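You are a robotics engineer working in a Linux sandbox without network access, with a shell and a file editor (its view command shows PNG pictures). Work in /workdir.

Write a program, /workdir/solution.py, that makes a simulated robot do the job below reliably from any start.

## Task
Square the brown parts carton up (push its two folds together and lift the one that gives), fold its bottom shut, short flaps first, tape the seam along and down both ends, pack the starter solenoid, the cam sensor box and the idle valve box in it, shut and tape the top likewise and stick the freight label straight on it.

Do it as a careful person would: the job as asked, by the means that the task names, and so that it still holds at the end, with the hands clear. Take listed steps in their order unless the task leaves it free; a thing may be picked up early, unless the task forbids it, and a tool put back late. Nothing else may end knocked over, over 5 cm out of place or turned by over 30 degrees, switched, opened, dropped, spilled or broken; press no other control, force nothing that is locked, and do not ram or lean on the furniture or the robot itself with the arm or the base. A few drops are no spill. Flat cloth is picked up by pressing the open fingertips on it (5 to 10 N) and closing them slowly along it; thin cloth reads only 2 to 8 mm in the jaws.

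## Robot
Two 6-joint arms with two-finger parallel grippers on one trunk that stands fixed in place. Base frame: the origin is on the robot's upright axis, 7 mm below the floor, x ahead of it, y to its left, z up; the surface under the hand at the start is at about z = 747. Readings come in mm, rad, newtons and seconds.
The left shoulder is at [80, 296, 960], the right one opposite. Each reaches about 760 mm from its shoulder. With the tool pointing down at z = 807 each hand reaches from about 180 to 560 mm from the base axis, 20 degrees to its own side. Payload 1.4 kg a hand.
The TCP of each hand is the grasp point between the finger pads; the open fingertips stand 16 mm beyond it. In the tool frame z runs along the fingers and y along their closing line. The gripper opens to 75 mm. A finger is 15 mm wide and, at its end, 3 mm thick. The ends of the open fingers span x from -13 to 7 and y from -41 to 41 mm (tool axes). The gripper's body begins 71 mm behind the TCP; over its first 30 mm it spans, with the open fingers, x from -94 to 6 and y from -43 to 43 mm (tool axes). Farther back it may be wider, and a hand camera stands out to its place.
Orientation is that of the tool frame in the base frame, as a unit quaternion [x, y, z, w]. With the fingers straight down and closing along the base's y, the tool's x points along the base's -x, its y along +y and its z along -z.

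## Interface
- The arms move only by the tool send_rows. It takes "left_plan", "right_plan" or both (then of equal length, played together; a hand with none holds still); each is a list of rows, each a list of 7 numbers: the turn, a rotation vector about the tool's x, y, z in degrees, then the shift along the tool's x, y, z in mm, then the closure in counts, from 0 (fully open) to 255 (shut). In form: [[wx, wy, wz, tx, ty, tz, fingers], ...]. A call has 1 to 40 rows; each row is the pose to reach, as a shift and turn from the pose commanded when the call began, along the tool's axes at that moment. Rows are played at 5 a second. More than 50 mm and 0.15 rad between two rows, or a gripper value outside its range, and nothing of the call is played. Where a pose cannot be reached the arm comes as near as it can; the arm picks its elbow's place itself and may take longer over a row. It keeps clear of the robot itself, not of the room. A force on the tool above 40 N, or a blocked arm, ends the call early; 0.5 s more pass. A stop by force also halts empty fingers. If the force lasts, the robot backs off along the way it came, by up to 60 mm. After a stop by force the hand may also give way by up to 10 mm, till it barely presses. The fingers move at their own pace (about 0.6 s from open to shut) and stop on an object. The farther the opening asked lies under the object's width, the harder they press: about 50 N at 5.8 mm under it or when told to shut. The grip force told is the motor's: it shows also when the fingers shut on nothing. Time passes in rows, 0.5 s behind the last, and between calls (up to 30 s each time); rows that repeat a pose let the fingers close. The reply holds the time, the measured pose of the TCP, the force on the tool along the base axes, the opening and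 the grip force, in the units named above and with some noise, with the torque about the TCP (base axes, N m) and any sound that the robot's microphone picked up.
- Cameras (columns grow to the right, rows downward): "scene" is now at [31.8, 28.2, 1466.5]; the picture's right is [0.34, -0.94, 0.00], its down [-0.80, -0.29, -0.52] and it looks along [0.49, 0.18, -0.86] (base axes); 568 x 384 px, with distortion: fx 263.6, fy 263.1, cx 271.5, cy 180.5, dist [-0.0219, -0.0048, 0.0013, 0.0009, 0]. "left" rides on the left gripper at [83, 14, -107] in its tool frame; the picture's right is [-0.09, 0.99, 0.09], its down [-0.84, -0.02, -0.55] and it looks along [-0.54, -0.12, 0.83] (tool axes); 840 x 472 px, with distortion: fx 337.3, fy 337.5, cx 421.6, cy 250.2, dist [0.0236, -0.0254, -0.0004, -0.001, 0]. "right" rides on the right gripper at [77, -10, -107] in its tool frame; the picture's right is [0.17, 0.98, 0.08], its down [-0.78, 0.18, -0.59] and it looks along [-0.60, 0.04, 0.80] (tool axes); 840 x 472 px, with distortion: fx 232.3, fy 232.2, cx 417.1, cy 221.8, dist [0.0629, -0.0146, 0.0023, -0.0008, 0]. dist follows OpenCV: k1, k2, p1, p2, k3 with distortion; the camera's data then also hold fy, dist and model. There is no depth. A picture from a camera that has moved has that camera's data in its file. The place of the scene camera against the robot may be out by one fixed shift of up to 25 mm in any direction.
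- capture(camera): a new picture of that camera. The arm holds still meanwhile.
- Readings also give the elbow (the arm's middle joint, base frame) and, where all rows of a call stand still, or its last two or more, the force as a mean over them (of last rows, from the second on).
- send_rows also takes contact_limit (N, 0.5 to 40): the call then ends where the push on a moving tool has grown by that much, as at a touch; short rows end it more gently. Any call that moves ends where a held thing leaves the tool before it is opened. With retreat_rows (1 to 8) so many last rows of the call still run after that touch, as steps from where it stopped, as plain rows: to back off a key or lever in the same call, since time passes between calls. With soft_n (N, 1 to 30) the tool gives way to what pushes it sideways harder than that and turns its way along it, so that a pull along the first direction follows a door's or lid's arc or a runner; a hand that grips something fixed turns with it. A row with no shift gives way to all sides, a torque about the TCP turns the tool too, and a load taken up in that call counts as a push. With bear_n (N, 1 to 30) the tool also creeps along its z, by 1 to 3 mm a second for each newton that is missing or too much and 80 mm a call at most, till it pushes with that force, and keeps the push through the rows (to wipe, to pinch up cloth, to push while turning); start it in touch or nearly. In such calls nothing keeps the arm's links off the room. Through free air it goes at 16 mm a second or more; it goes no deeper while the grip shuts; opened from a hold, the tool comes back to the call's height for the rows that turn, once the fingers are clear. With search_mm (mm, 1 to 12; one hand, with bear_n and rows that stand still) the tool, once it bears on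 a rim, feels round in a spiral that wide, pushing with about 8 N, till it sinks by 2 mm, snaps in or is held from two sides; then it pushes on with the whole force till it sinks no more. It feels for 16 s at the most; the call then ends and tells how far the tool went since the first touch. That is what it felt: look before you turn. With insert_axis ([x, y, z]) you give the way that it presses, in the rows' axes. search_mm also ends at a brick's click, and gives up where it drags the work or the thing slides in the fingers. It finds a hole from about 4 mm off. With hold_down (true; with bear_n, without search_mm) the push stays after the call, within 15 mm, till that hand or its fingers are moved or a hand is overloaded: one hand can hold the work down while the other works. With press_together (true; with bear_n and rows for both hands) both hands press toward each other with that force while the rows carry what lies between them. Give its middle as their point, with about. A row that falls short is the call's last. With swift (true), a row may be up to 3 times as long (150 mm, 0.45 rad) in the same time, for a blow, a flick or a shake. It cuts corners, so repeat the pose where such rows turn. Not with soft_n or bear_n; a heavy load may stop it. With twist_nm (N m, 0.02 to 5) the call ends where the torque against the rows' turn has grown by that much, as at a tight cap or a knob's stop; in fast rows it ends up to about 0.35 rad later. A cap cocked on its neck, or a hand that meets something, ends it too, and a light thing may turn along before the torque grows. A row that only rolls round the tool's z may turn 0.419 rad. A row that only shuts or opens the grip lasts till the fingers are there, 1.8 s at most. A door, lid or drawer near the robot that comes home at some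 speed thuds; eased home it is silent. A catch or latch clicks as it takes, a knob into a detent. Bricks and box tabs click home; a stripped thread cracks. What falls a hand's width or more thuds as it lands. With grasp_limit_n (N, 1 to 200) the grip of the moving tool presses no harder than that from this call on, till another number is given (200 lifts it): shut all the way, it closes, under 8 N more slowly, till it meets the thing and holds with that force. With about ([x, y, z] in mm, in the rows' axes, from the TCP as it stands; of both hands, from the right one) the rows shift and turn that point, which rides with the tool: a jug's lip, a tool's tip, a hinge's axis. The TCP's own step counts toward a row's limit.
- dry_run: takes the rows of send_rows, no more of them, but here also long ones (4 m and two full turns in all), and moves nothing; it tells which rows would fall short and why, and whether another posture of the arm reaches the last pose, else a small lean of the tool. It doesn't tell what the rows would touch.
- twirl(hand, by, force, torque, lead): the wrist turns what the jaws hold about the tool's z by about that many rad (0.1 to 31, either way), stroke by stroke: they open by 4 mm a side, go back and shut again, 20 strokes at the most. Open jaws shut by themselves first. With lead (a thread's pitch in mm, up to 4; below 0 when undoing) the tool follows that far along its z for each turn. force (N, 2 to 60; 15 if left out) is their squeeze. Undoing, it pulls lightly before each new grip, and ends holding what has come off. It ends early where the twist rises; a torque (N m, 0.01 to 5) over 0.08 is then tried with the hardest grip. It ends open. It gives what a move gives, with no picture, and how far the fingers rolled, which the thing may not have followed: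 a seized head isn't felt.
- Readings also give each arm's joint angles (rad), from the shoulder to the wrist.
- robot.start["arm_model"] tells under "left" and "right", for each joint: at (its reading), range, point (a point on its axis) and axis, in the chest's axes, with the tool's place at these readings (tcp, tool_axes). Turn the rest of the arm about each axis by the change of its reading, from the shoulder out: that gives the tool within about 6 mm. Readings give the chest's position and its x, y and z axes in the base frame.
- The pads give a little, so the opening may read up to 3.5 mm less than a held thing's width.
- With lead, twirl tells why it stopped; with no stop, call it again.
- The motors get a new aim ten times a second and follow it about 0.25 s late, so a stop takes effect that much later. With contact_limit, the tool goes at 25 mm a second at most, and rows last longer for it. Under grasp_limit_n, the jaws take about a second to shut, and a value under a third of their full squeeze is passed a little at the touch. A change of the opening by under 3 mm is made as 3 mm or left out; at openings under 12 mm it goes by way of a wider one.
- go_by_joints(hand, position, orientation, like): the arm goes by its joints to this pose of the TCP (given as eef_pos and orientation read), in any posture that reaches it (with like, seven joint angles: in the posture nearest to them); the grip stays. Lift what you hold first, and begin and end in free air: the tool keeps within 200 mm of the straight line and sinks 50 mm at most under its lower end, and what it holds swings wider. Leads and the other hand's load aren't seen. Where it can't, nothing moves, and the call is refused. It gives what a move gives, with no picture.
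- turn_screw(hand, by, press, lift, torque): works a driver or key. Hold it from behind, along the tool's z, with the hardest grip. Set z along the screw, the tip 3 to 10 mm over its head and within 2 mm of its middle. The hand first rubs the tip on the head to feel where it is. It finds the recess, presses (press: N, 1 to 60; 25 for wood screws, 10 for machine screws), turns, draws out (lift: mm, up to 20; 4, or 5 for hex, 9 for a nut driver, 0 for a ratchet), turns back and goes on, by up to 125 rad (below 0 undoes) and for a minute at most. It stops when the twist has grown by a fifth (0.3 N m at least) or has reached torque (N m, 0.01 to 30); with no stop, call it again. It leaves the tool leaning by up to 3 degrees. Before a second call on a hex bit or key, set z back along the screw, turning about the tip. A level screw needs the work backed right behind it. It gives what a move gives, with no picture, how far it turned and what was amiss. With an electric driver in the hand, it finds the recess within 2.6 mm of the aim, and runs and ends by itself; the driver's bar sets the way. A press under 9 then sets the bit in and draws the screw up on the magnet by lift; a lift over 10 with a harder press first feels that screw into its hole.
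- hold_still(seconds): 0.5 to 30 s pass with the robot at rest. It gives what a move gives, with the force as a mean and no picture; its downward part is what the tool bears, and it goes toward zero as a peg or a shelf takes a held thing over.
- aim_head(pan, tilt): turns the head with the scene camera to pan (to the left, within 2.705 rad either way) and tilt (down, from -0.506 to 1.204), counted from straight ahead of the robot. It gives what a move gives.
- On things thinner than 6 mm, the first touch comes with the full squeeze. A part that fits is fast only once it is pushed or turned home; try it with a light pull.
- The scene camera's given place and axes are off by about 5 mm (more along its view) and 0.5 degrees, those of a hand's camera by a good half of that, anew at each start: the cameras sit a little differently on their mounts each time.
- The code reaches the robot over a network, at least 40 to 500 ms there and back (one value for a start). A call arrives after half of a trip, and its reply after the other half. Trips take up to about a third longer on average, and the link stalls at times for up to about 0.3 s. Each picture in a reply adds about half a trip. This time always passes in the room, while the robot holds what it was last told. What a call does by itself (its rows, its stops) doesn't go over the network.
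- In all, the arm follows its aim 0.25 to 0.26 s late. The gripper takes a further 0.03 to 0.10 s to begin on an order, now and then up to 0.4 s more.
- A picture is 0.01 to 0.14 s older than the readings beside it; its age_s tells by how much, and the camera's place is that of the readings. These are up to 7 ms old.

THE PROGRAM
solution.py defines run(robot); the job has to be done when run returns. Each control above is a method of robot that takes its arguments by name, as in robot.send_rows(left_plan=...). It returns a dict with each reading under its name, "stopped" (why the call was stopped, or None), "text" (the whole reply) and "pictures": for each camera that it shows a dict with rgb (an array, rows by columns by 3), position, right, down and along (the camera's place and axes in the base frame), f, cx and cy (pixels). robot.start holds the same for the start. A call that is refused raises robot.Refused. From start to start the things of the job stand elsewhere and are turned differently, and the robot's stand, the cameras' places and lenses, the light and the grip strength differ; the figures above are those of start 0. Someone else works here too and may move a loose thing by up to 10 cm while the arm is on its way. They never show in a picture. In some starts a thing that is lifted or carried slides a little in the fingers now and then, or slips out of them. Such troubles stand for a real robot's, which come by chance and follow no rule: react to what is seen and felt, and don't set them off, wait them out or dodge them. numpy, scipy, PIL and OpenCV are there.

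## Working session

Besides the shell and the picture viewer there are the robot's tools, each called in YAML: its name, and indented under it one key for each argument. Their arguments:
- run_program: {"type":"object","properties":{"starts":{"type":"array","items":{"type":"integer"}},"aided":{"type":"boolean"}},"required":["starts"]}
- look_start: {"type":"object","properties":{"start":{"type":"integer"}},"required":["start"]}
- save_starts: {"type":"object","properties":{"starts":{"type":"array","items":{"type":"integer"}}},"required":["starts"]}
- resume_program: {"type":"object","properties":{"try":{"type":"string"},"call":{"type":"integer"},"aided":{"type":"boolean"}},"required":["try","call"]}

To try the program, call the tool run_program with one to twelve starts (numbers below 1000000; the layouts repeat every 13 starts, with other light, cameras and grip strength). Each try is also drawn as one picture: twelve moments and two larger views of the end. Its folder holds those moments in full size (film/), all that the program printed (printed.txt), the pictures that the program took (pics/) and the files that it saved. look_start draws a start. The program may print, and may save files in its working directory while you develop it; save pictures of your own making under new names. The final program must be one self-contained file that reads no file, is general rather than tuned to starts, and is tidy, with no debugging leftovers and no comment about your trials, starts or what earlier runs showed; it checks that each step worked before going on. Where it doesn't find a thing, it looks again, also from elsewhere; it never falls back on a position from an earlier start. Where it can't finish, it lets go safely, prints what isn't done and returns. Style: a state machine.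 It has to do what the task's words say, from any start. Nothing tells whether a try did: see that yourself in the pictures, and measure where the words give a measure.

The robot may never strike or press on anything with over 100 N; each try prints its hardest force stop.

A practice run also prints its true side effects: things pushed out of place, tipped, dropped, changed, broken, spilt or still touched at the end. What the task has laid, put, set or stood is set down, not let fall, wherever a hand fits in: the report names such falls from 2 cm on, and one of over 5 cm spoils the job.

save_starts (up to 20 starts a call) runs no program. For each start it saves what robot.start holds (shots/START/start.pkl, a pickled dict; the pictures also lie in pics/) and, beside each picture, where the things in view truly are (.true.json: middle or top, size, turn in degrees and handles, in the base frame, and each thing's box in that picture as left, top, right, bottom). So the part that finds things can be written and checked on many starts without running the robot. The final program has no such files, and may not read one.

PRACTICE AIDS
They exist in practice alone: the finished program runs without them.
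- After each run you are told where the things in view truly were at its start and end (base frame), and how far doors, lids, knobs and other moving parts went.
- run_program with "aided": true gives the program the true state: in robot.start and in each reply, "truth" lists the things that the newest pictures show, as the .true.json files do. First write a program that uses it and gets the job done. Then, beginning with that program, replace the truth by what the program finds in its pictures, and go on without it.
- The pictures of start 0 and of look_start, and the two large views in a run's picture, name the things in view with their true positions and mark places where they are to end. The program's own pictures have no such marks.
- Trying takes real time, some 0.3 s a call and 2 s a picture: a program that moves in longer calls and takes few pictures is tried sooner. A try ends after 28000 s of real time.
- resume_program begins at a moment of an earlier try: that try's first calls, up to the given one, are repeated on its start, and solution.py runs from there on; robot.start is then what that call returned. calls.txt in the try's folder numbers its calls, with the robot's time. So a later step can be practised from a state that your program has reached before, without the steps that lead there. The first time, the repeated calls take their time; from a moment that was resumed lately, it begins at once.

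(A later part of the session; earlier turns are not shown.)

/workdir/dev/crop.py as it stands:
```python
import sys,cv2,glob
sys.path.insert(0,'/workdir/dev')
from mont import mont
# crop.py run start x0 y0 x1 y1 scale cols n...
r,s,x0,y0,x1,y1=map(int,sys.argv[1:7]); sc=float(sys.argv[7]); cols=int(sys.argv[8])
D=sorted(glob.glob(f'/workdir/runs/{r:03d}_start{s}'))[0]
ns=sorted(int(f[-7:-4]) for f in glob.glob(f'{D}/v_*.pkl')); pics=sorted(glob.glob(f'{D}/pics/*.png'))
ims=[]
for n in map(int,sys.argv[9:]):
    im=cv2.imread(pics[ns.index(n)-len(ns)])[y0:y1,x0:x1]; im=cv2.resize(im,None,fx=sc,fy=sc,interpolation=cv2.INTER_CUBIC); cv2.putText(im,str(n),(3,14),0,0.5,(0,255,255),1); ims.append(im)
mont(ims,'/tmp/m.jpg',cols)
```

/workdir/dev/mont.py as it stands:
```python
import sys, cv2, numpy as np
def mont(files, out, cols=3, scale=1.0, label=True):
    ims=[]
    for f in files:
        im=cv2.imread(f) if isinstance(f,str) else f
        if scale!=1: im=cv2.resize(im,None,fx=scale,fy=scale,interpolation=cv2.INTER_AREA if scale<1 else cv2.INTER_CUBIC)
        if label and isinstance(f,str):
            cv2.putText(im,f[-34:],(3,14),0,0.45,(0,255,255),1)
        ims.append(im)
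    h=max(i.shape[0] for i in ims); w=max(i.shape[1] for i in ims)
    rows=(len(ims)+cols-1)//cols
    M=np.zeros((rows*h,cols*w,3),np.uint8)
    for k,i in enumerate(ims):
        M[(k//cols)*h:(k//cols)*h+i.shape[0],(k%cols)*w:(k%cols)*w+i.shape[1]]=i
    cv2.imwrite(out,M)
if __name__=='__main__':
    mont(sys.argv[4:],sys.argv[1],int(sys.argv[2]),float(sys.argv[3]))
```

run_program:
  starts: [41,44,46,47,48,49,50,51]
  aided: true

```text
start 41: the program ran to its end; ended at 1085 s after 434 calls; force stops 0; side effects: wj carton front top is still touched; wj tape gun is still touched; picture: runs/084_start41/film.png
truly, at the start (base frame, mm): brown parts carton middle [365.0, -111.0, 748.0], turned -109.0 degrees; starter solenoid middle [512.0, 120.0, 770.0], turned -110.0 degrees; brown parts carton inside top [323.0, -96.0, 830.0], turned -109.0 degrees; cam sensor box middle [597.0, 25.0, 766.0], turned 97.0 degrees; idle valve box middle [606.0, 248.0, 771.0], turned -39.0 degrees; freight label middle [737.0, -60.0, 822.0], turned -138.0 degrees; brown parts carton back bottom flap middle [227.0, -233.0, 758.0], turned to 0.0 degrees (shut 90.0, open 0.0); brown parts carton back wall middle [313.0, -262.0, 758.0], turned to 178.0 degrees (shut 90.0, open 0.0); brown parts carton front bottom flap middle [278.0, -81.0, 748.0], turned to 0.0 degrees (shut 90.0, open 0.0); brown parts carton left bottom flap middle [293.0, -49.0, 755.0], turned to 0.0 degrees (shut 90.0, open 0.0); brown parts carton left wall middle [376.0, -78.0, 755.0], turned to 2.0 degrees (shut 90.0, open 0.0); brown parts carton back top flap middle [400.0, -292.0, 758.0], turned to 0.0 degrees (shut 90.0, open 0.0); brown parts carton front top flap middle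 [451.0, -140.0, 748.0], turned to 0.0 degrees (shut 90.0, open 0.0); brown parts carton left top flap middle [459.0, -106.0, 755.0], turned to 0.0 degrees (shut 90.0, open 0.0); red tape gun middle [241.0, -475.0, 776.0], turned 2.0 degrees
truly, at the end (base frame, mm): brown parts carton middle [554.0, -77.0, 799.0], turned -47.0 degrees; idle valve box middle [445.0, -74.0, 779.0], turned 136.0 degrees; freight label middle [737.0, -60.0, 822.0], turned -138.0 degrees; brown parts carton front top flap middle [524.0, -105.0, 849.0], turned to 90.3 degrees (shut 90.0, open 0.0); red tape gun middle [329.0, 47.0, 1048.0], turned -46.0 degrees; brown parts carton left top flap middle [442.0, -77.0, 846.0], turned to 90.0 degrees (shut 90.0, open 0.0); brown parts carton back top flap middle [463.0, -161.0, 849.0], turned to 90.2 degrees (shut 90.0, open 0.0); brown parts carton left wall middle [414.0, -47.0, 799.0], turned to 89.9 degrees (shut 90.0, open 0.0); brown parts carton back wall middle [434.0, -188.0, 799.0], turned to 90.1 degrees (shut 90.0, open 0.0); label feeder middle [754.0, -80.0, 784.0], turned -138.0 degrees; leaflet middle [622.0, -489.0, 879.0], turned -123.0 degrees
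truly, parts that move: brown parts carton back bottom flap turns from 90 (shut) to 0 (open) degrees: 0 at the start, -2.3 to 90.3 on the way, 90 at the end; brown parts carton back wall turns from 90 (shut) to 0 (open) degrees: 178 at the start, 45 to 178 on the way, 90.1 at the end; brown parts carton front bottom flap turns from 90 (shut) to 0 (open) degrees: 0 at the start, 0 to 90.3 on the way, 90 at the end; brown parts carton left bottom flap turns from 90 (shut) to 0 (open) degrees: 0 at the start, -5.7 to 154.8 on the way, 89.7 at the end; brown parts carton left wall turns from 90 (shut) to 0 (open) degrees: 2 at the start, 2 to 135 on the way, 89.9 at the end; brown parts carton back top flap turns from 90 (shut) to 0 (open) degrees: 0 at the start, -1.8 to 90.3 on the way, 90.2 at the end; brown parts carton front top flap turns from 90 (shut) to 0 (open) degrees: 0 at the start, -0.3 to 90.3 on the way, 90.3 at the end; brown parts carton left top flap turns from 90 (shut) to 0 (open) degrees: 0 at the start, -1.4 to 115 on the way, 90 at the end
Trouble in taping the top: a move ended early, out of reach.
Trouble in taping the top: a move ended early, out of reach.
Trouble in taping the top: a move ended early, out of reach.

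start 44: the program ran to its end; ended at 625 s after 234 calls; force stops 1, the hardest at 85 N; side effects: none; picture: runs/084_start44/film.png
truly, at the start (base frame, mm): brown parts carton middle [499.0, -122.0, 735.0], turned -95.0 degrees; starter solenoid middle [384.0, 223.0, 757.0], turned 78.0 degrees; brown parts carton inside top [454.0, -119.0, 816.0], turned -95.0 degrees; cam sensor box middle [529.0, 245.0, 752.0], turned 124.0 degrees; idle valve box middle [516.0, 104.0, 756.0], turned 44.0 degrees; freight label middle [635.0, 148.0, 808.0], turned -95.0 degrees; brown parts carton front bottom flap middle [407.0, -115.0, 735.0], turned to 0.0 degrees (shut 90.0, open 0.0); brown parts carton left bottom flap middle [414.0, -80.0, 741.0], turned to 0.0 degrees (shut 90.0, open 0.0); brown parts carton back bottom flap middle [395.0, -274.0, 744.0], turned to 0.0 degrees (shut 90.0, open 0.0); brown parts carton left wall middle [501.0, -87.0, 741.0], turned to 2.0 degrees (shut 90.0, open 0.0); brown parts carton back wall middle [486.0, -281.0, 744.0], turned to 178.0 degrees (shut 90.0, open 0.0); brown parts carton left top flap middle [588.0, -94.0, 741.0], turned to 0.0 degrees (shut 90.0, open 0.0); brown parts carton front top flap middle [590.0, -129.0, 735.0], turned to 0.0 degrees (shut 90.0, open 0.0); brown parts carton back top flap middle [577.0, -289.0, 744.0], turned to 0.0 degrees (shut 90.0, open 0.0)
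truly, at the end (base frame, mm): brown parts carton middle [564.0, -39.0, 864.0], turned 144.0 degrees; starter solenoid middle [384.0, 223.0, 757.0], turned 78.0 degrees; brown parts carton inside top [516.0, -105.0, 909.0], turned 144.0 degrees; cam sensor box middle [529.0, 246.0, 752.0], turned 124.0 degrees; idle valve box middle [507.0, 167.0, 756.0], turned 4.0 degrees; freight label middle [635.0, 148.0, 808.0], turned -95.0 degrees
truly, parts that move: brown parts carton front bottom flap turns from 90 (shut) to 0 (open) degrees: 0 at the start, -0.2 to 86.8 on the way, 46.9 at the end; brown parts carton left bottom flap turns from 90 (shut) to 0 (open) degrees: 0 at the start, -5.8 to 156 on the way, 89.4 at the end; brown parts carton back bottom flap turns from 90 (shut) to 0 (open) degrees: 0 at the start, -2.3 to 89.8 on the way, 45.5 at the end; brown parts carton left wall turns from 90 (shut) to 0 (open) degrees: 2 at the start, 2 to 135 on the way, 87.6 at the end; brown parts carton back wall turns from 90 (shut) to 0 (open) degrees: 178 at the start, 45 to 178 on the way, 92.4 at the end; brown parts carton left top flap turns from 90 (shut) to 0 (open) degrees: 0 at the start, 0 to 1.2 on the way, 1.1 at the end; brown parts carton front top flap turns from 90 (shut) to 0 (open) degrees: 0 at the start, 0 to 3.7 on the way, 0.9 at the end; brown parts carton back top flap turns from 90 (shut) to 0 (open) degrees: 0 at the start, -1.9 to 1.6 on the way, 0.4 at the end
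Trouble in squaring the carton up: a move ended early, stopped in row 22 (right hand): the force on the tool passed its limit at 85 N (the readings are from after the stop).
Trouble in squaring the carton up: the carton is no longer where it was.
Trouble in taping the bottom: a move ended early, stopped in row 11 (right hand): the held thing left the tool.
Trouble in taping the bottom: the tape gun is out of reach.
Trouble in taping the bottom: the tape gun is out of reach.

start 46: the program ran to its end; ended at 1118 s after 401 calls; force stops 0; side effects: the hand isn't clear of wj sensor box; picture: runs/084_start46/film.png
truly, at the start (base frame, mm): starter solenoid middle [422.0, 299.0, 772.0], turned 122.0 degrees; brown parts carton inside top [463.0, -127.0, 831.0], turned -112.0 degrees; cam sensor box middle [339.0, 111.0, 769.0], turned 102.0 degrees; idle valve box middle [445.0, 78.0, 774.0], turned -4.0 degrees; freight label middle [569.0, 213.0, 823.0], turned -103.0 degrees; brown parts carton front bottom flap middle [420.0, -110.0, 750.0], turned to 0.0 degrees (shut 90.0, open 0.0); brown parts carton left bottom flap middle [436.0, -79.0, 756.0], turned to 0.0 degrees (shut 90.0, open 0.0); brown parts carton back bottom flap middle [360.0, -258.0, 759.0], turned to 0.0 degrees (shut 90.0, open 0.0); brown parts carton right bottom flap middle [351.0, -292.0, 753.0], turned to -0.0 degrees (shut 90.0, open 0.0); brown parts carton left wall middle [517.0, -111.0, 756.0], turned to 2.0 degrees (shut 90.0, open 0.0); brown parts carton back wall middle [445.0, -292.0, 759.0], turned to 178.0 degrees (shut 90.0, open 0.0); label feeder middle [594.0, 207.0, 785.0], turned -103.0 degrees; brown parts carton left top flap middle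 [599.0, -144.0, 756.0], turned to 0.0 degrees (shut 90.0, open 0.0); brown parts carton front top flap middle [589.0, -178.0, 750.0], turned to 0.0 degrees (shut 90.0, open 0.0); brown parts carton back top flap middle [530.0, -326.0, 759.0], turned to 0.0 degrees (shut 90.0, open 0.0)
truly, at the end (base frame, mm): brown parts carton middle [441.0, -58.0, 800.0], turned -27.0 degrees; starter solenoid middle [444.0, -188.0, 779.0], turned -15.0 degrees; brown parts carton inside top [405.0, -132.0, 756.0], turned -27.0 degrees; cam sensor box middle [402.0, 175.0, 769.0], turned 99.0 degrees; idle valve box middle [445.0, 78.0, 774.0], turned -4.0 degrees; freight label middle [569.0, 213.0, 823.0], turned -103.0 degrees; label feeder middle [594.0, 207.0, 785.0], turned -103.0 degrees; brown parts carton front top flap middle [442.0, -58.0, 892.0], turned to -1.3 degrees (shut 90.0, open 0.0); brown parts carton left wall middle [303.0, -81.0, 800.0], turned to 87.6 degrees (shut 90.0, open 0.0); brown parts carton front bottom flap middle [423.0, -95.0, 750.0], turned to 90.1 degrees (shut 90.0, open 0.0); red tape gun middle [348.0, -580.0, 777.0], turned 18.0 degrees; brown parts carton left top flap middle [302.0, -81.0, 888.0], turned to -1.2 degrees (shut 90.0, open 0.0); brown parts carton back bottom flap middle [392.0, -171.0, 750.0], turned to 90.1 degrees (shut 90.0, open 0.0); brown parts carton right bottom flap middle [475.0, -168.0, 754.0], turned to 89.8 degrees (shut 90.0, open 0.0); brown parts carton right wall middle [512.0, -185.0, 800.0], turned to 87.6 degrees (shut 90.0, open 0.0); brown parts carton back wall middle [374.0, -208.0, 800.0], turned to 92.4 degrees (shut 90.0, open 0.0)
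truly, parts that move: brown parts carton front bottom flap turns from 90 (shut) to 0 (open) degrees: 0 at the start, 0 to 90.3 on the way, 90.1 at the end; brown parts carton left bottom flap turns from 90 (shut) to 0 (open) degrees: 0 at the start, -5.6 to 155.3 on the way, 89.8 at the end; brown parts carton back bottom flap turns from 90 (shut) to 0 (open) degrees: 0 at the start, -2.4 to 90.3 on the way, 90.1 at the end; brown parts carton right bottom flap turns from 90 (shut) to 0 (open) degrees: -0 at the start, -0.1 to 153.3 on the way, 89.8 at the end; brown parts carton left wall turns from 90 (shut) to 0 (open) degrees: 2 at the start, 2 to 135 on the way, 87.6 at the end; brown parts carton back wall turns from 90 (shut) to 0 (open) degrees: 178 at the start, 45 to 178 on the way, 92.4 at the end; brown parts carton left top flap turns from 90 (shut) to 0 (open) degrees: 0 at the start, -1.2 to 0 on the way, -1.2 at the end; brown parts carton front top flap turns from 90 (shut) to 0 (open) degrees: 0 at the start, -2.1 to 3.2 on the way, -1.3 at the end
Trouble in folding the long bottom flaps: the carton looks as it did before.
Trouble in taping the bottom: the carton looks as it did before.
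Trouble in taping the bottom: the carton looks as it did before.
Trouble in packing the parts: the starter solenoid lies otherwise than it seemed to.
Trouble in packing the parts: the cam sensor box does not go down into the carton.
Trouble in packing the parts: the cam sensor box does not go down into the carton.
Trouble in packing the parts: a move ended early, out of reach.

start 47: the program ran to its end; ended at 560 s after 248 calls; force stops 0; side effects: wj tape gun is still touched; picture: runs/084_start47/film.png
truly, at the start (base frame, mm): brown parts carton middle [378.0, -122.0, 734.0], turned -96.0 degrees; starter solenoid middle [320.0, 281.0, 756.0], turned 68.0 degrees; brown parts carton inside top [334.0, -118.0, 816.0], turned -96.0 degrees; cam sensor box middle [309.0, 148.0, 752.0], turned 46.0 degrees; idle valve box middle [412.0, 137.0, 757.0], turned 110.0 degrees; freight label middle [549.0, 137.0, 808.0], turned -69.0 degrees; brown parts carton left bottom flap middle [295.0, -79.0, 741.0], turned to 0.0 degrees (shut 90.0, open 0.0); brown parts carton front bottom flap middle [287.0, -113.0, 734.0], turned to 0.0 degrees (shut 90.0, open 0.0); brown parts carton left wall middle [382.0, -88.0, 741.0], turned to 2.0 degrees (shut 90.0, open 0.0); brown parts carton left top flap middle [469.0, -96.0, 741.0], turned to 0.0 degrees (shut 90.0, open 0.0); brown parts carton front top flap middle [469.0, -132.0, 734.0], turned to 0.0 degrees (shut 90.0, open 0.0); brown parts carton back bottom flap middle [271.0, -272.0, 744.0], turned to 0.0 degrees (shut 90.0, open 0.0); brown parts carton back wall middle [362.0, -282.0, 744.0], turned to 178.0 degrees (shut 90.0, open 0.0); brown parts carton back top flap middle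 [453.0, -291.0, 744.0], turned to 0.0 degrees (shut 90.0, open 0.0); label feeder middle [574.0, 146.0, 770.0], turned -69.0 degrees
truly, at the end (base frame, mm): brown parts carton middle [545.0, 62.0, 864.0], turned 169.0 degrees; starter solenoid middle [320.0, 281.0, 756.0], turned 68.0 degrees; brown parts carton inside top [529.0, -18.0, 909.0], turned 169.0 degrees; cam sensor box middle [309.0, 148.0, 752.0], turned 46.0 degrees; idle valve box middle [412.0, 137.0, 757.0], turned 110.0 degrees; freight label middle [549.0, 137.0, 808.0], turned -69.0 degrees; red tape gun middle [431.0, -563.0, 828.0], turned 34.0 degrees; label feeder middle [574.0, 146.0, 770.0], turned -69.0 degrees
truly, parts that move: brown parts carton left bottom flap turns from 90 (shut) to 0 (open) degrees: 0 at the start, -5.7 to 154.9 on the way, 90 at the end; brown parts carton front bottom flap turns from 90 (shut) to 0 (open) degrees: 0 at the start, 0 to 90.3 on the way, 90.3 at the end; brown parts carton left wall turns from 90 (shut) to 0 (open) degrees: 2 at the start, 2 to 135 on the way, 87.6 at the end; brown parts carton left top flap turns from 90 (shut) to 0 (open) degrees: 0 at the start, 0 to 0 on the way, 0 at the end; brown parts carton front top flap turns from 90 (shut) to 0 (open) degrees: 0 at the start, 0 to 2.4 on the way, 0.5 at the end; brown parts carton back bottom flap turns from 90 (shut) to 0 (open) degrees: 0 at the start, -2.3 to 90.3 on the way, 90.3 at the end; brown parts carton back wall turns from 90 (shut) to 0 (open) degrees: 178 at the start, 45 to 178 on the way, 92.4 at the end; brown parts carton back top flap turns from 90 (shut) to 0 (open) degrees: 0 at the start, 0 to 2.1 on the way, 1 at the end
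Trouble in taping the bottom: the carton looks as it did before.
Trouble in taping the bottom: a pose is out of the right hand's reach.
Trouble in taping the bottom: a pose is out of the right hand's reach.

start 48: the program ran to its end; ended at 1273 s after 458 calls; force stops 0; side effects: none; picture: runs/084_start48/film.png
truly, at the start (base frame, mm): brown parts carton middle [380.0, -138.0, 751.0], turned -95.0 degrees; starter solenoid middle [358.0, 230.0, 772.0], turned -124.0 degrees; brown parts carton inside top [336.0, -134.0, 832.0], turned -95.0 degrees; cam sensor box middle [284.0, 118.0, 770.0], turned 133.0 degrees; idle valve box middle [368.0, 32.0, 776.0], turned 108.0 degrees; freight label middle [517.0, 132.0, 824.0], turned -95.0 degrees; brown parts carton left bottom flap middle [296.0, -96.0, 757.0], turned to 0.0 degrees (shut 90.0, open 0.0); brown parts carton front bottom flap middle [289.0, -130.0, 751.0], turned to 0.0 degrees (shut 90.0, open 0.0); brown parts carton left wall middle [383.0, -103.0, 757.0], turned to 2.0 degrees (shut 90.0, open 0.0); brown parts carton left top flap middle [470.0, -110.0, 757.0], turned to 0.0 degrees (shut 90.0, open 0.0); brown parts carton back bottom flap middle [276.0, -290.0, 760.0], turned to 0.0 degrees (shut 90.0, open 0.0); label feeder middle [543.0, 130.0, 786.0], turned -95.0 degrees; brown parts carton front top flap middle [471.0, -145.0, 751.0], turned to 0.0 degrees (shut 90.0, open 0.0); brown parts carton back wall middle [367.0, -297.0, 760.0], turned to 178.0 degrees (shut 90.0, open 0.0); brown parts carton back top flap middle [458.0, -304.0, 760.0], turned to 0.0 degrees (shut 90.0, open 0.0)
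truly, at the end (base frame, mm): idle valve box middle [440.0, -74.0, 783.0], turned 145.0 degrees; freight label middle [468.0, -127.0, 854.0], turned -127.0 degrees; red tape gun middle [370.0, -544.0, 778.0], turned 2.0 degrees; label feeder middle [543.0, 130.0, 786.0], turned -95.0 degrees
truly, parts that move: brown parts carton left bottom flap turns from 90 (shut) to 0 (open) degrees: 0 at the start, -5.6 to 156.8 on the way, 89.7 at the end; brown parts carton front bottom flap turns from 90 (shut) to 0 (open) degrees: 0 at the start, -0.4 to 90.3 on the way, 90 at the end; brown parts carton left wall turns from 90 (shut) to 0 (open) degrees: 2 at the start, 2 to 135 on the way, 89.9 at the end; brown parts carton left top flap turns from 90 (shut) to 0 (open) degrees: 0 at the start, -0.8 to 115.9 on the way, 89.9 at the end; brown parts carton back bottom flap turns from 90 (shut) to 0 (open) degrees: 0 at the start, -2.5 to 90.3 on the way, 90 at the end; brown parts carton front top flap turns from 90 (shut) to 0 (open) degrees: 0 at the start, -0.9 to 90.3 on the way, 90.2 at the end; brown parts carton back wall turns from 90 (shut) to 0 (open) degrees: 178 at the start, 45 to 178 on the way, 90.1 at the end; brown parts carton back top flap turns from 90 (shut) to 0 (open) degrees: 0 at the start, -1.2 to 90.3 on the way, 90.2 at the end

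start 49: the program ran to its end; ended at 1123 s after 421 calls; force stops 0; side effects: none; picture: runs/084_start49/film.png
truly, at the start (base frame, mm): brown parts carton middle [407.0, 10.0, 745.0], turned -108.0 degrees; starter solenoid middle [401.0, 238.0, 767.0], turned -20.0 degrees; brown parts carton inside top [364.0, 24.0, 827.0], turned -108.0 degrees; cam sensor box middle [281.0, 241.0, 763.0], turned 118.0 degrees; idle valve box middle [336.0, 362.0, 768.0], turned -166.0 degrees; freight label middle [487.0, 390.0, 819.0], turned -82.0 degrees; brown parts carton back bottom flap middle [271.0, -114.0, 755.0], turned to 0.0 degrees (shut 90.0, open 0.0); brown parts carton front bottom flap middle [320.0, 38.0, 745.0], turned to 0.0 degrees (shut 90.0, open 0.0); brown parts carton left bottom flap middle [334.0, 70.0, 752.0], turned to 0.0 degrees (shut 90.0, open 0.0); brown parts carton back wall middle [358.0, -142.0, 755.0], turned to 178.0 degrees (shut 90.0, open 0.0); brown parts carton left wall middle [417.0, 43.0, 752.0], turned to 2.0 degrees (shut 90.0, open 0.0); label feeder middle [512.0, 394.0, 781.0], turned -82.0 degrees; brown parts carton back top flap middle [444.0, -170.0, 755.0], turned to 0.0 degrees (shut 90.0, open 0.0); brown parts carton front top flap middle [494.0, -18.0, 745.0], turned to 0.0 degrees (shut 90.0, open 0.0); brown parts carton left top flap middle [501.0, 16.0, 752.0], turned to 0.0 degrees (shut 90.0, open 0.0)
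truly, at the end (base frame, mm): brown parts carton middle [567.0, 29.0, 796.0], turned -39.0 degrees; brown parts carton inside top [515.0, -34.0, 751.0], turned -39.0 degrees; idle valve box middle [460.0, 12.0, 775.0], turned 142.0 degrees; freight label middle [487.0, 390.0, 819.0], turned -82.0 degrees; red tape gun middle [599.0, -482.0, 772.0], turned 47.0 degrees; label feeder middle [512.0, 394.0, 781.0], turned -82.0 degrees; brown parts carton back wall middle [463.0, -97.0, 796.0], turned to 90.1 degrees (shut 90.0, open 0.0); brown parts carton back top flap middle [489.0, -66.0, 846.0], turned to 90.3 degrees (shut 90.0, open 0.0); brown parts carton left wall middle [425.0, 40.0, 796.0], turned to 89.9 degrees (shut 90.0, open 0.0)
truly, parts that move: brown parts carton back bottom flap turns from 90 (shut) to 0 (open) degrees: 0 at the start, -2.8 to 90.3 on the way, 90 at the end; brown parts carton front bottom flap turns from 90 (shut) to 0 (open) degrees: 0 at the start, 0 to 90.3 on the way, 90 at the end; brown parts carton left bottom flap turns from 90 (shut) to 0 (open) degrees: 0 at the start, 0 to 154.1 on the way, 89.7 at the end; brown parts carton back wall turns from 90 (shut) to 0 (open) degrees: 178 at the start, 45 to 178 on the way, 90.1 at the end; brown parts carton left wall turns from 90 (shut) to 0 (open) degrees: 2 at the start, 2 to 135 on the way, 89.9 at the end; brown parts carton back top flap turns from 90 (shut) to 0 (open) degrees: 0 at the start, -2.5 to 90.3 on the way, 90.3 at the end; brown parts carton front top flap turns from 90 (shut) to 0 (open) degrees: 0 at the start, 0 to 90.3 on the way, 90.3 at the end; brown parts carton left top flap turns from 90 (shut) to 0 (open) degrees: 0 at the start, -1 to 111.1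 on the way, 90 at the end
Trouble in folding the long bottom flaps: the carton looks as it did before.
Trouble in taping the top: a move ended early, out of reach.
Trouble in taping the top: a move ended early, out of reach.
Trouble in taping the top: a move ended early, out of reach.

start 50: the program ran to its end; ended at 723 s after 320 calls; force stops 0; side effects: none; picture: runs/084_start50/film.png
truly, at the start (base frame, mm): brown parts carton middle [411.0, -131.0, 740.0], turned -90.0 degrees; starter solenoid middle [385.0, 127.0, 763.0], turned -130.0 degrees; brown parts carton inside top [367.0, -130.0, 822.0], turned -90.0 degrees; cam sensor box middle [608.0, 79.0, 757.0], turned 121.0 degrees; idle valve box middle [451.0, 251.0, 762.0], turned -146.0 degrees; freight label middle [647.0, 199.0, 814.0], turned -113.0 degrees; brown parts carton left bottom flap middle [324.0, -95.0, 747.0], turned to 0.0 degrees (shut 90.0, open 0.0); brown parts carton front bottom flap middle [320.0, -130.0, 740.0], turned to 0.0 degrees (shut 90.0, open 0.0); brown parts carton left wall middle [412.0, -96.0, 747.0], turned to 2.0 degrees (shut 90.0, open 0.0); brown parts carton back bottom flap middle [319.0, -290.0, 750.0], turned to 0.0 degrees (shut 90.0, open 0.0); brown parts carton back wall middle [410.0, -291.0, 750.0], turned to 178.0 degrees (shut 90.0, open 0.0); brown parts carton left top flap middle [499.0, -96.0, 747.0], turned to 0.0 degrees (shut 90.0, open 0.0); brown parts carton front top flap middle [503.0, -131.0, 740.0], turned to 0.0 degrees (shut 90.0, open 0.0); brown parts carton back top flap middle [501.0, -291.0, 750.0], turned to 0.0 degrees (shut 90.0, open 0.0)
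truly, at the end (base frame, mm): brown parts carton middle [562.0, -55.0, 870.0], turned 144.0 degrees; starter solenoid middle [385.0, 127.0, 763.0], turned -130.0 degrees; brown parts carton inside top [514.0, -121.0, 914.0], turned 144.0 degrees; cam sensor box middle [608.0, 79.0, 757.0], turned 121.0 degrees; idle valve box middle [451.0, 251.0, 762.0], turned -146.0 degrees; freight label middle [647.0, 199.0, 814.0], turned -113.0 degrees; red tape gun middle [454.0, -576.0, 767.0], turned 33.0 degrees
truly, parts that move: brown parts carton left bottom flap turns from 90 (shut) to 0 (open) degrees: 0 at the start, -5.6 to 154.9 on the way, 90 at the end; brown parts carton front bottom flap turns from 90 (shut) to 0 (open) degrees: 0 at the start, 0 to 90.3 on the way, 90.3 at the end; brown parts carton left wall turns from 90 (shut) to 0 (open) degrees: 2 at the start, 2 to 135 on the way, 87.6 at the end; brown parts carton back bottom flap turns from 90 (shut) to 0 (open) degrees: 0 at the start, -2.4 to 90.3 on the way, 90.3 at the end; brown parts carton back wall turns from 90 (shut) to 0 (open) degrees: 178 at the start, 45 to 178 on the way, 92.4 at the end; brown parts carton left top flap turns from 90 (shut) to 0 (open) degrees: 0 at the start, 0 to 1 on the way, 0.9 at the end; brown parts carton front top flap turns from 90 (shut) to 0 (open) degrees: 0 at the start, 0 to 2 on the way, 0.5 at the end; brown parts carton back top flap turns from 90 (shut) to 0 (open) degrees: 0 at the start, 0 to 5.3 on the way, 1.2 at the end
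Trouble in taping the bottom: the carton looks as it did before.
Trouble in taping the bottom: the carton looks as it did before.
Trouble in taping the bottom: the carton looks as it did before.

start 51: the program ran to its end; ended at 785 s after 336 calls; force stops 0; side effects: none; picture: runs/084_start51/film.png
truly, at the start (base frame, mm): brown parts carton middle [414.0, -91.0, 748.0], turned -92.0 degrees; starter solenoid middle [389.0, 261.0, 768.0], turned 132.0 degrees; brown parts carton inside top [370.0, -90.0, 829.0], turned -92.0 degrees; cam sensor box middle [354.0, 73.0, 765.0], turned -13.0 degrees; idle valve box middle [506.0, 108.0, 770.0], turned 21.0 degrees; freight label middle [529.0, 262.0, 821.0], turned -101.0 degrees; brown parts carton left bottom flap middle [328.0, -53.0, 754.0], turned to 0.0 degrees (shut 90.0, open 0.0); brown parts carton front bottom flap middle [323.0, -88.0, 748.0], turned to 0.0 degrees (shut 90.0, open 0.0); brown parts carton left wall middle [416.0, -56.0, 754.0], turned to 2.0 degrees (shut 90.0, open 0.0); brown parts carton back bottom flap middle [317.0, -248.0, 757.0], turned to 0.0 degrees (shut 90.0, open 0.0); brown parts carton back wall middle [408.0, -251.0, 757.0], turned to 178.0 degrees (shut 90.0, open 0.0); brown parts carton left top flap middle [503.0, -60.0, 754.0], turned to 0.0 degrees (shut 90.0, open 0.0); brown parts carton front top flap middle [506.0, -95.0, 748.0], turned to 0.0 degrees (shut 90.0, open 0.0); brown parts carton back top flap middle [500.0, -255.0, 757.0], turned to 0.0 degrees (shut 90.0, open 0.0); label feeder middle [554.0, 257.0, 783.0], turned -101.0 degrees
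truly, at the end (base frame, mm): brown parts carton middle [527.0, -51.0, 877.0], turned 145.0 degrees; starter solenoid middle [389.0, 261.0, 768.0], turned 132.0 degrees; brown parts carton inside top [480.0, -118.0, 922.0], turned 145.0 degrees; cam sensor box middle [376.0, 116.0, 765.0], turned -12.0 degrees; idle valve box middle [506.0, 108.0, 770.0], turned 21.0 degrees; freight label middle [529.0, 262.0, 821.0], turned -101.0 degrees; label feeder middle [554.0, 257.0, 783.0], turned -101.0 degrees; red tape gun middle [445.0, -578.0, 775.0], turned 33.0 degrees
truly, parts that move: brown parts carton left bottom flap turns from 90 (shut) to 0 (open) degrees: 0 at the start, -5.7 to 154.5 on the way, 90 at the end; brown parts carton front bottom flap turns from 90 (shut) to 0 (open) degrees: 0 at the start, 0 to 90.3 on the way, 90.3 at the end; brown parts carton left wall turns from 90 (shut) to 0 (open) degrees: 2 at the start, 2 to 135 on the way, 87.6 at the end; brown parts carton back bottom flap turns from 90 (shut) to 0 (open) degrees: 0 at the start, -2.6 to 90.3 on the way, 90.3 at the end; brown parts carton back wall turns from 90 (shut) to 0 (open) degrees: 178 at the start, 45 to 178 on the way, 92.4 at the end; brown parts carton left top flap turns from 90 (shut) to 0 (open) degrees: 0 at the start, 0 to 0 on the way, 0 at the end; brown parts carton front top flap turns from 90 (shut) to 0 (open) degrees: 0 at the start, 0 to 2.2 on the way, 0.5 at the end; brown parts carton back top flap turns from 90 (shut) to 0 (open) degrees: 0 at the start, -0.1 to 2 on the way, 1.4 at the end
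Trouble in taping the bottom: the carton looks as it did before.
Trouble in taping the bottom: the carton looks as it did before.
Trouble in taping the bottom: the carton looks as it did before.
```

```bash
cd /workdir; sed -n '/ square 0/,/ stand 0/p' runs/084_start44/moves.txt | cut -c1-190 | head -24; echo; sed -n '/ tape_bottom 0/,$p' runs/084_start44/moves.txt | cut -c1-190 | grep -v -E "travel<park|withdraw" | head -24
```

```text
== 56 square 0 126 s cpu 12
56  place settle [409 -223 -103] 19
56 drag [409 -223 -103]
  57 travel<drag l[424 -37 802] d[3 1 3] r[0 0 0] F[-4 2 0] o0.0
  58 travel<reach_for_carton r[563 -287 803] d[2 1 4] r[0 0 0] F[-5 0 1] o0.0
  60 drag<settle l[360 -49 762] d[-6 1 -2] r[0 1 0] F[2 0 6] o0.0 r[469 -317 764] d[0 1 0] r[0 0 0] F[2 1 6] o0.0
  61 drag<settle l[364 -51 796] d[-1 -1 -3] r[0 1 0] F[1 1 0] o0.0 r[467 -315 797] d[-2 2 -2] r[1 0 0] F[-1 0 -1] o0.0
  62 travel<park l[329 425 1005] d[1 -2 -1] r[0 0 0] F[-1 0 0] o0.0
  63 travel<park r[161 -590 1003] d[-3 -1 -1] r[0 0 0] F[1 0 -1] o0.0
64  seen 0 [408 -221 -101] d [-1 2 2] 2 [0 0 0 0] [96] | W=2  |[428 -142 735] y-101 t0
64 square_up
  65 travel<square_up l[420 -5 824] d[3 1 3] r[0 0 0] F[1 0 1] o0.0
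  66 travel<reach_for_carton r[366 -426 824] d[2 0 1] r[0 0 0] F[-1 1 1] o0.0
  68 square_up<square l[418 -5 767] d[1 1 3] r[0 0 0] F[-1 1 1] o0.0 r[367 -428 768] d[2 -2 1] r[0 0 0] F[1 -1 1] o0.0
  69 square_up<square l[416 -5 751] d[-1 1 1] r[0 0 0] F[0 0 3] o0.0 r[366 -427 755] d[2 0 1] r[0 0 0] F[0 0 0] o0.0
!! 71 a move ended early, stopped in row 22 (right hand): the force on the tool passed its limit at 85 N (the readin @ square_up<square<step<run
  71 square_up<square l[420 -2 753] d[0 0 0] r[0 0 0] F[0 0 -1] o0.0 r[398 -237 914] d[0 0 0] r[0 0 0] F[-2 -2 1] o0.0
== 71 square 1 176 s cpu 18
  72 withdraw<step l[419 -8 758] d[-2 -5 5] r[-2 0 -1] F[-1 1 2] o19.5
  73 back_off<withdraw l[388 20 828] d[-5 0 -5] r[0 1 -1] F[0 0 0] o20.0
  74 travel<park l[332 426 1003] d[3 -1 -3] r[0 1 -1] F[0 0 0] o20.0
  75 withdraw<step r[399 -238 917] d[1 -1 3] r[0 0 0] F[2 1 4] o19.8
  76 back_off<withdraw r[390 -256 971] d[4 3 -6] r[2 -1 0] F[0 1 0] o20.0
  77 travel<park r[161 -585 979] d[-2 4 -24] r[2 -1 -1] F[2 -2 1] o20.0

== 220 tape_bottom 0 595 s cpu 45
220 tape 1
  221 travel<lift_gun r[411 -599 827] d[-4 0 0] r[0 0 0] F[0 0 1] o54.6
222  confirm gun [430 -570 32] [430 -582 32] 1.0 0.8 T[437 -573 762 32 0]
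  223 lift_gun<tape r[413 -611 768] d[-2 -1 1] r[0 0 0] F[0 0 0] o54.6
  224 lift_gun<tape r[413 -610 766] d[-2 0 -2] r[0 0 0] F[0 1 0] o21.8
  225 tape<tape r[416 -610 835] d[0 0 -2] r[0 0 0] F[0 -1 -5] o21.8
226  grasp [-0.4  1.3 -2.1] [0.  0.3 0. ] 1.0
!! 227 a move ended early, stopped in row 11 (right hand): the held thing left the tool @ travel<reach_for_carton<shut_flaps<tape
  227 travel<reach_for_carton r[570 -547 960] d[13 -2 32] r[0 -6 0] F[0 1 0] o0.0
== 227 tape_bottom 1 611 s cpu 46
231  locate gun [698 -556 -100] 1.0 0.45 T[770 -537 760 82 174]
231  seen 0 [509 -104 144] d [0 0 0] 86 [88 48 88 47] [75 28] |  |[564 -39 864] y144 t90
231 seek_all_over
232  locate gun [694 -560 -95] 1.0 0.42 T[770 -537 760 82 174]
232  place gun_stand [430 -570 32] -102
232 move_gun [430 -570 32]
!! 232 the tape gun is out of reach @ move_gun<tape<tape_bottom<step
== 232 tape_bottom 2 620 s cpu 48
233  seen 0 [510 -104 144] d [0 0 0] 86 [88 48 88 47] [76 78] |  |[564 -39 864] y144 t90
233 seek_all_over
234  locate gun [694 -564 -100] 1.0 0.44 T[770 -537 760 82 174]
234  place gun_stand [430 -570 32] -121
234 move_gun [430 -570 32]
```

```bash
cd /workdir && sed -n '/ square 1/,/ stand 0/p' runs/084_start44/log.txt | cut -c1-170 | head -24; ls runs/084_start44/film | tr '\n' ' '; python3 dev/crop.py 84 44 100 60 500 384 1.3 3 67 78 $(ls runs/084_start44/v_0[89]*.pkl | head -1 | sed 's/.*v_0*\([0-9]*\).pkl/\1/'); for r in 083_start* 084_start*; do :; done; grep -h "square_up<square l.* r\[.* r\[" runs/08[34]*/moves.txt | awk 'NR%3==0' | cut -c23-170
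```

```text
== 71 square 1 176 s cpu 18
78  seen 0 [418 -160 -99] d [11 61 2] 2 [0 0 0 0] [66] | W=42  |[435 -82 735] y-99 t0
78  place settle [418 -200 -99] 18
78 drag [418 -200 -99]
!! 81 the carton is no longer where it was @ reach_for_carton<drag<settle<square
== 81 square 2 204 s cpu 20
88  locate idle valve box [507 165 6] 0.98 0.79 T[507 167 756 4 0]
88  seen 0 [410 -67 -81] d [-9 93 18] 2 [0 0 0 0] [65] |  |[400 11 735] y-82 t0
88  place settle [410 -167 -97] 18
88 drag [410 -167 -97]
96  seen 0 [411 -164 -97] d [1 3 0] 2 [0 0 0 0] [73] | W=6  |[422 -84 735] y-96 t0
96 square_up
109  seen 0 [431 -46 -101] d [11 35 -4] 87 [0 0 0 0] [98 4 13 95] | W=87  |[436 -39 735] y-101 t0
== 109 stand 0 294 s cpu 28
00_0s.png 01_50s.png 02_104s.png 03_192s.png 04_254s.png 05_334s.png 06_397s.png 07_437s.png 08_484s.png 09_565s.png 10_620s.png 11_625s.png  l[508 -24 755] d[9 2 1] r[-1 -2 1] F[2 2 2] o0.0 r[412 -202 898] d[2 2 5] r[0 -1 0] F[-2 -2 4] o0.0
l[508 -45 767] d[0 0 4] r[0 0 0] F[0 3 3] o0.0 r[425 -215 902] d[8 3 -2] r[1 -3 0] F[0 -3 0] o0.0
l[457 33 764] d[-2 0 -1] r[1 0 -1] F[-1 3 4] o0.0 r[421 -153 903] d[3 5 -2] r[1 -1 0] F[-1 -3 1] o0.0
l[488 -47 763] d[-1 0 1] r[0 0 0] F[2 3 3] o0.0 r[410 -223 902] d[3 3 0] r[1 -1 1] F[-1 -2 3] o0.0
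l[517 -14 763] d[0 2 1] r[0 0 0] F[3 5 4] o0.0 r[446 -193 900] d[3 4 -1] r[1 -1 1] F[-2 -4 0] o0.0
l[459 -20 749] d[-1 0 2] r[0 0 -1] F[1 3 2] o0.0 r[397 -198 886] d[5 4 -2] r[1 -1 0] F[-1 -3 2] o0.0
l[470 -13 767] d[-2 1 1] r[0 1 0] F[1 2 2] o0.0 r[403 -196 903] d[4 2 -2] r[0 -1 0] F[-2 -4 0] o0.0
l[420 -2 753] d[0 0 0] r[0 0 0] F[0 0 -1] o0.0 r[398 -237 914] d[0 0 0] r[0 0 0] F[-2 -2 1] o0.0
 l[417 50 750] d[-7 0 0] r[-1 2 -1] F[-2 5 8] o0.0 r[414 -136 887] d[6 6 -5] r[3 -1 -1] F[0 -4 0] o0.0
l[491 -52 767] d[4 1 1] r[0 -1 0] F[2 1 2] o0.0 r[400 -230 910] d[-1 1 5] r[0 0 1] F[-1 -2 2] o0.0
l[441 -21 747] d[-3 -1 1] r[0 0 -1] F[0 3 3] o0.0 r[400 -206 883] d[7 3 -4] r[1 -2 0] F[-1 -3 0] o0.0
l[437 -54 767] d[-3 0 0] r[0 1 0] F[3 2 3] o0.0 r[390 -244 902] d[1 1 -3] r[0 -1 0] F[0 -3 2] o0.0
l[482 121 760] d[1 4 -2] r[0 1 1] F[1 2 2] o0.0 r[412 -64 908] d[2 4 11] r[0 -2 1] F[-1 -2 3] o0.0
l[463 -1 758] d[-2 0 -1] r[0 0 0] F[1 3 1] o0.0 r[403 -185 898] d[0 2 1] r[0 0 0] F[-3 -4 1] o0.0
l[505 -26 763] d[0 2 0] r[0 0 0] F[0 4 2] o0.0 r[418 -198 900] d[4 4 -1] r[1 -1 0] F[-3 -4 0] o0.0
```

View /tmp/m.jpg

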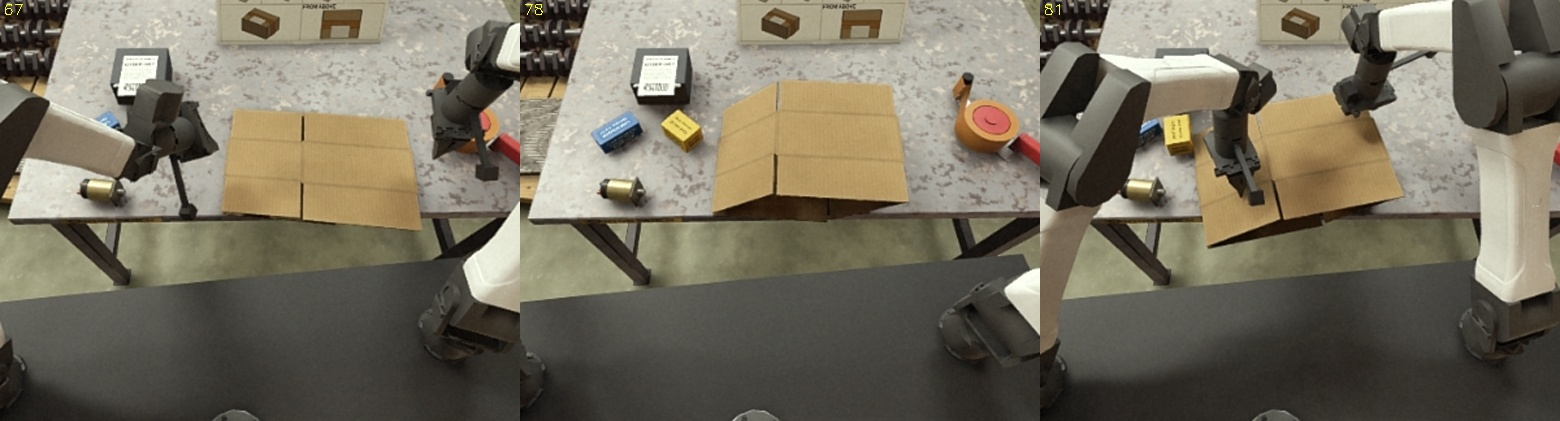

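```bash
cd /workdir && grep -h "travel<park r" runs/084_start44/moves.txt | awk '{printf "%s %s %s %s %s %s %s; ",$1,$6,$7,$8,$9,$10,$11}'; echo; grep -h "NOTE" runs/084_start*/log.txt | cut -c1-260 | sort | uniq | head -20; for s in 41 49; do sed -n '/ tape_top 0/,$p' runs/084_start$s/moves.txt | grep -B7 -A2 -m1 '!!' | cut -c1-200; done
```

```text
55 d[-1 0 1] r[0 0 0]; 63 d[-3 -1 -1] r[0 0 0]; 77 d[-2 4 -24] r[2 -1 -1]; 87 d[-1 6 -23] r[2 -1 -1]; 95 d[-3 6 -24] r[3 -1 0]; 108 d[-3 7 -25] r[2 -1 -1]; 119 d[-3 6 -22] r[2 -1 -1]; 129 d[0 6 -20] r[2 -1 -1]; 147 d[-2 2 4] r[-1 1 0]; 157 d[0 0 1] r[0 1 0]; 172 d[-2 -2 0] r[0 1 0]; 213 d[0 0 -1] r[0 0 0]; 230 d[1 -1 -2] r[0 0 0]; 
NOTE 401 ["left hand out of reach, approached as far as the arm can: row 1 (row 1: the arm can't take that pose from this posture; short by 0.0 mm and 0.052 rad)"]
NOTE 409 ['the left forearm leant on something, up to 9 N']
NOTE 410 ['the left forearm leant on something, up to 11 N']
NOTE 411 ['right hand out of reach, approached as far as the arm can: row 10 (row 10: the arm would meet the other arm; short by 9.0 mm and 0.0 rad)', 'the left forearm leant on something, up to 13 N']
NOTE 412 ['the left forearm leant on something, up to 12 N']
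NOTE 413 ['the left forearm leant on something, up to 12 N']
NOTE 414 ['left hand out of reach, approached as far as the arm can: row 13 (row 13: joint 4 at its end (1 is at the shoulder); short by 19.0 mm and 0.035 rad)', 'the left forearm leant on something, up to 5 N']
NOTE 421 ["right hand out of reach, approached as far as the arm can: row 6 (row 6: the arm can't take that pose from this posture; short by 9.0 mm and 0.017 rad)"]
NOTE 430 ['left hand out of reach, approached as far as the arm can: row 4 (row 4: the arm would meet the other arm; short by 24.0 mm and 0.07 rad)']
NOTE 432 ['left hand out of reach, approached as far as the arm can: row 1 (row 1: the arm would meet the other arm; short by 9.0 mm and 0.035 rad)']
NOTE 433 ['the left forearm leant on something, up to 5 N']
NOTE 434 ['left hand out of reach, approached as far as the arm can: row 1 (row 1: the arm would meet the other arm; short by 7.0 mm and 0.035 rad)', 'the left forearm leant on something, up to 4 N']
  427 down_the_near_end<tape r[320 51 981] d[3 -2 2] r[0 0 -1] F[0 3 -4] o21.9 l[525 -67 861] d[0 3 -3] r[0 1 1] F[3 -3 17] o0.0 rip
    roller [130 -10 54 -5] [125 2 -8]
  428 down_the_near_end<tape r[320 52 936] d[3 -2 4] r[0 0 -1] F[-2 3 -3] o21.9 l[525 -67 861] d[0 3 -3] r[0 1 1] F[3 -2 17] o0.0 rip
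    roller [130 -58 54 -5] [125 1 -53]
  429 down_the_near_end<tape r[301 72 1067] d[0 1 0] r[0 0 0] F[0 0 -5] o21.9 l[525 -68 862] d[0 2 -3] r[1 1 0] F[1 0 15] o0.0 snap rip snap
    roller [175 60 45] [176 -2 60]
NOTE 430 ['left hand out of reach, approached as far as the arm can: row 4 (row 4: the arm would meet the other arm; short by 24.0 mm and 0.07 rad)']
!! 430 a move ended early, out of reach @ down_the_near_end<tape<tape<tape_top
  430 down_the_near_end<tape l[526 -69 868] d[0 0 0] r[0 0 0] F[0 0 3] o0.0
== 430 tape_top 1 1080 s cpu 105
NOTE 409 ['the left forearm leant on something, up to 9 N']
  409 down_the_near_end<tape r[367 10 1009] d[9 -14 3] r[4 2 -5] F[1 -8 2] o21.8 l[531 -73 855] d[-2 0 -5] r[0 2 0] F[0 -2 14] o0.0
    roller [100 12 50 1 6] [93 9 8]
NOTE 410 ['the left forearm leant on something, up to 11 N']
  410 down_the_near_end<tape r[362 8 1009] d[16 -28 2] r[4 1 -8] F[1 -10 2] o21.8 l[531 -73 855] d[-2 0 -5] r[0 2 0] F[-1 -4 14] o0.0
    roller [117 12 50 1 6] [96 19 7]
NOTE 411 ['right hand out of reach, approached as far as the arm can: row 10 (row 10: the arm would meet the other arm; short by 9.0 mm and 0.0 rad)', 'the left forearm leant on something, up to 13 N'
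!! 411 a move ended early, out of reach @ down_the_near_end<tape<tape<tape_top
  411 down_the_near_end<tape r[356 3 1019] d[4 5 29] r[4 -4 0] F[3 -14 -6] o21.8 l[530 -72 855] d[0 0 0] r[0 0 0] F[0 -4 14] o0.0
== 411 tape_top 1 1096 s cpu 140
```

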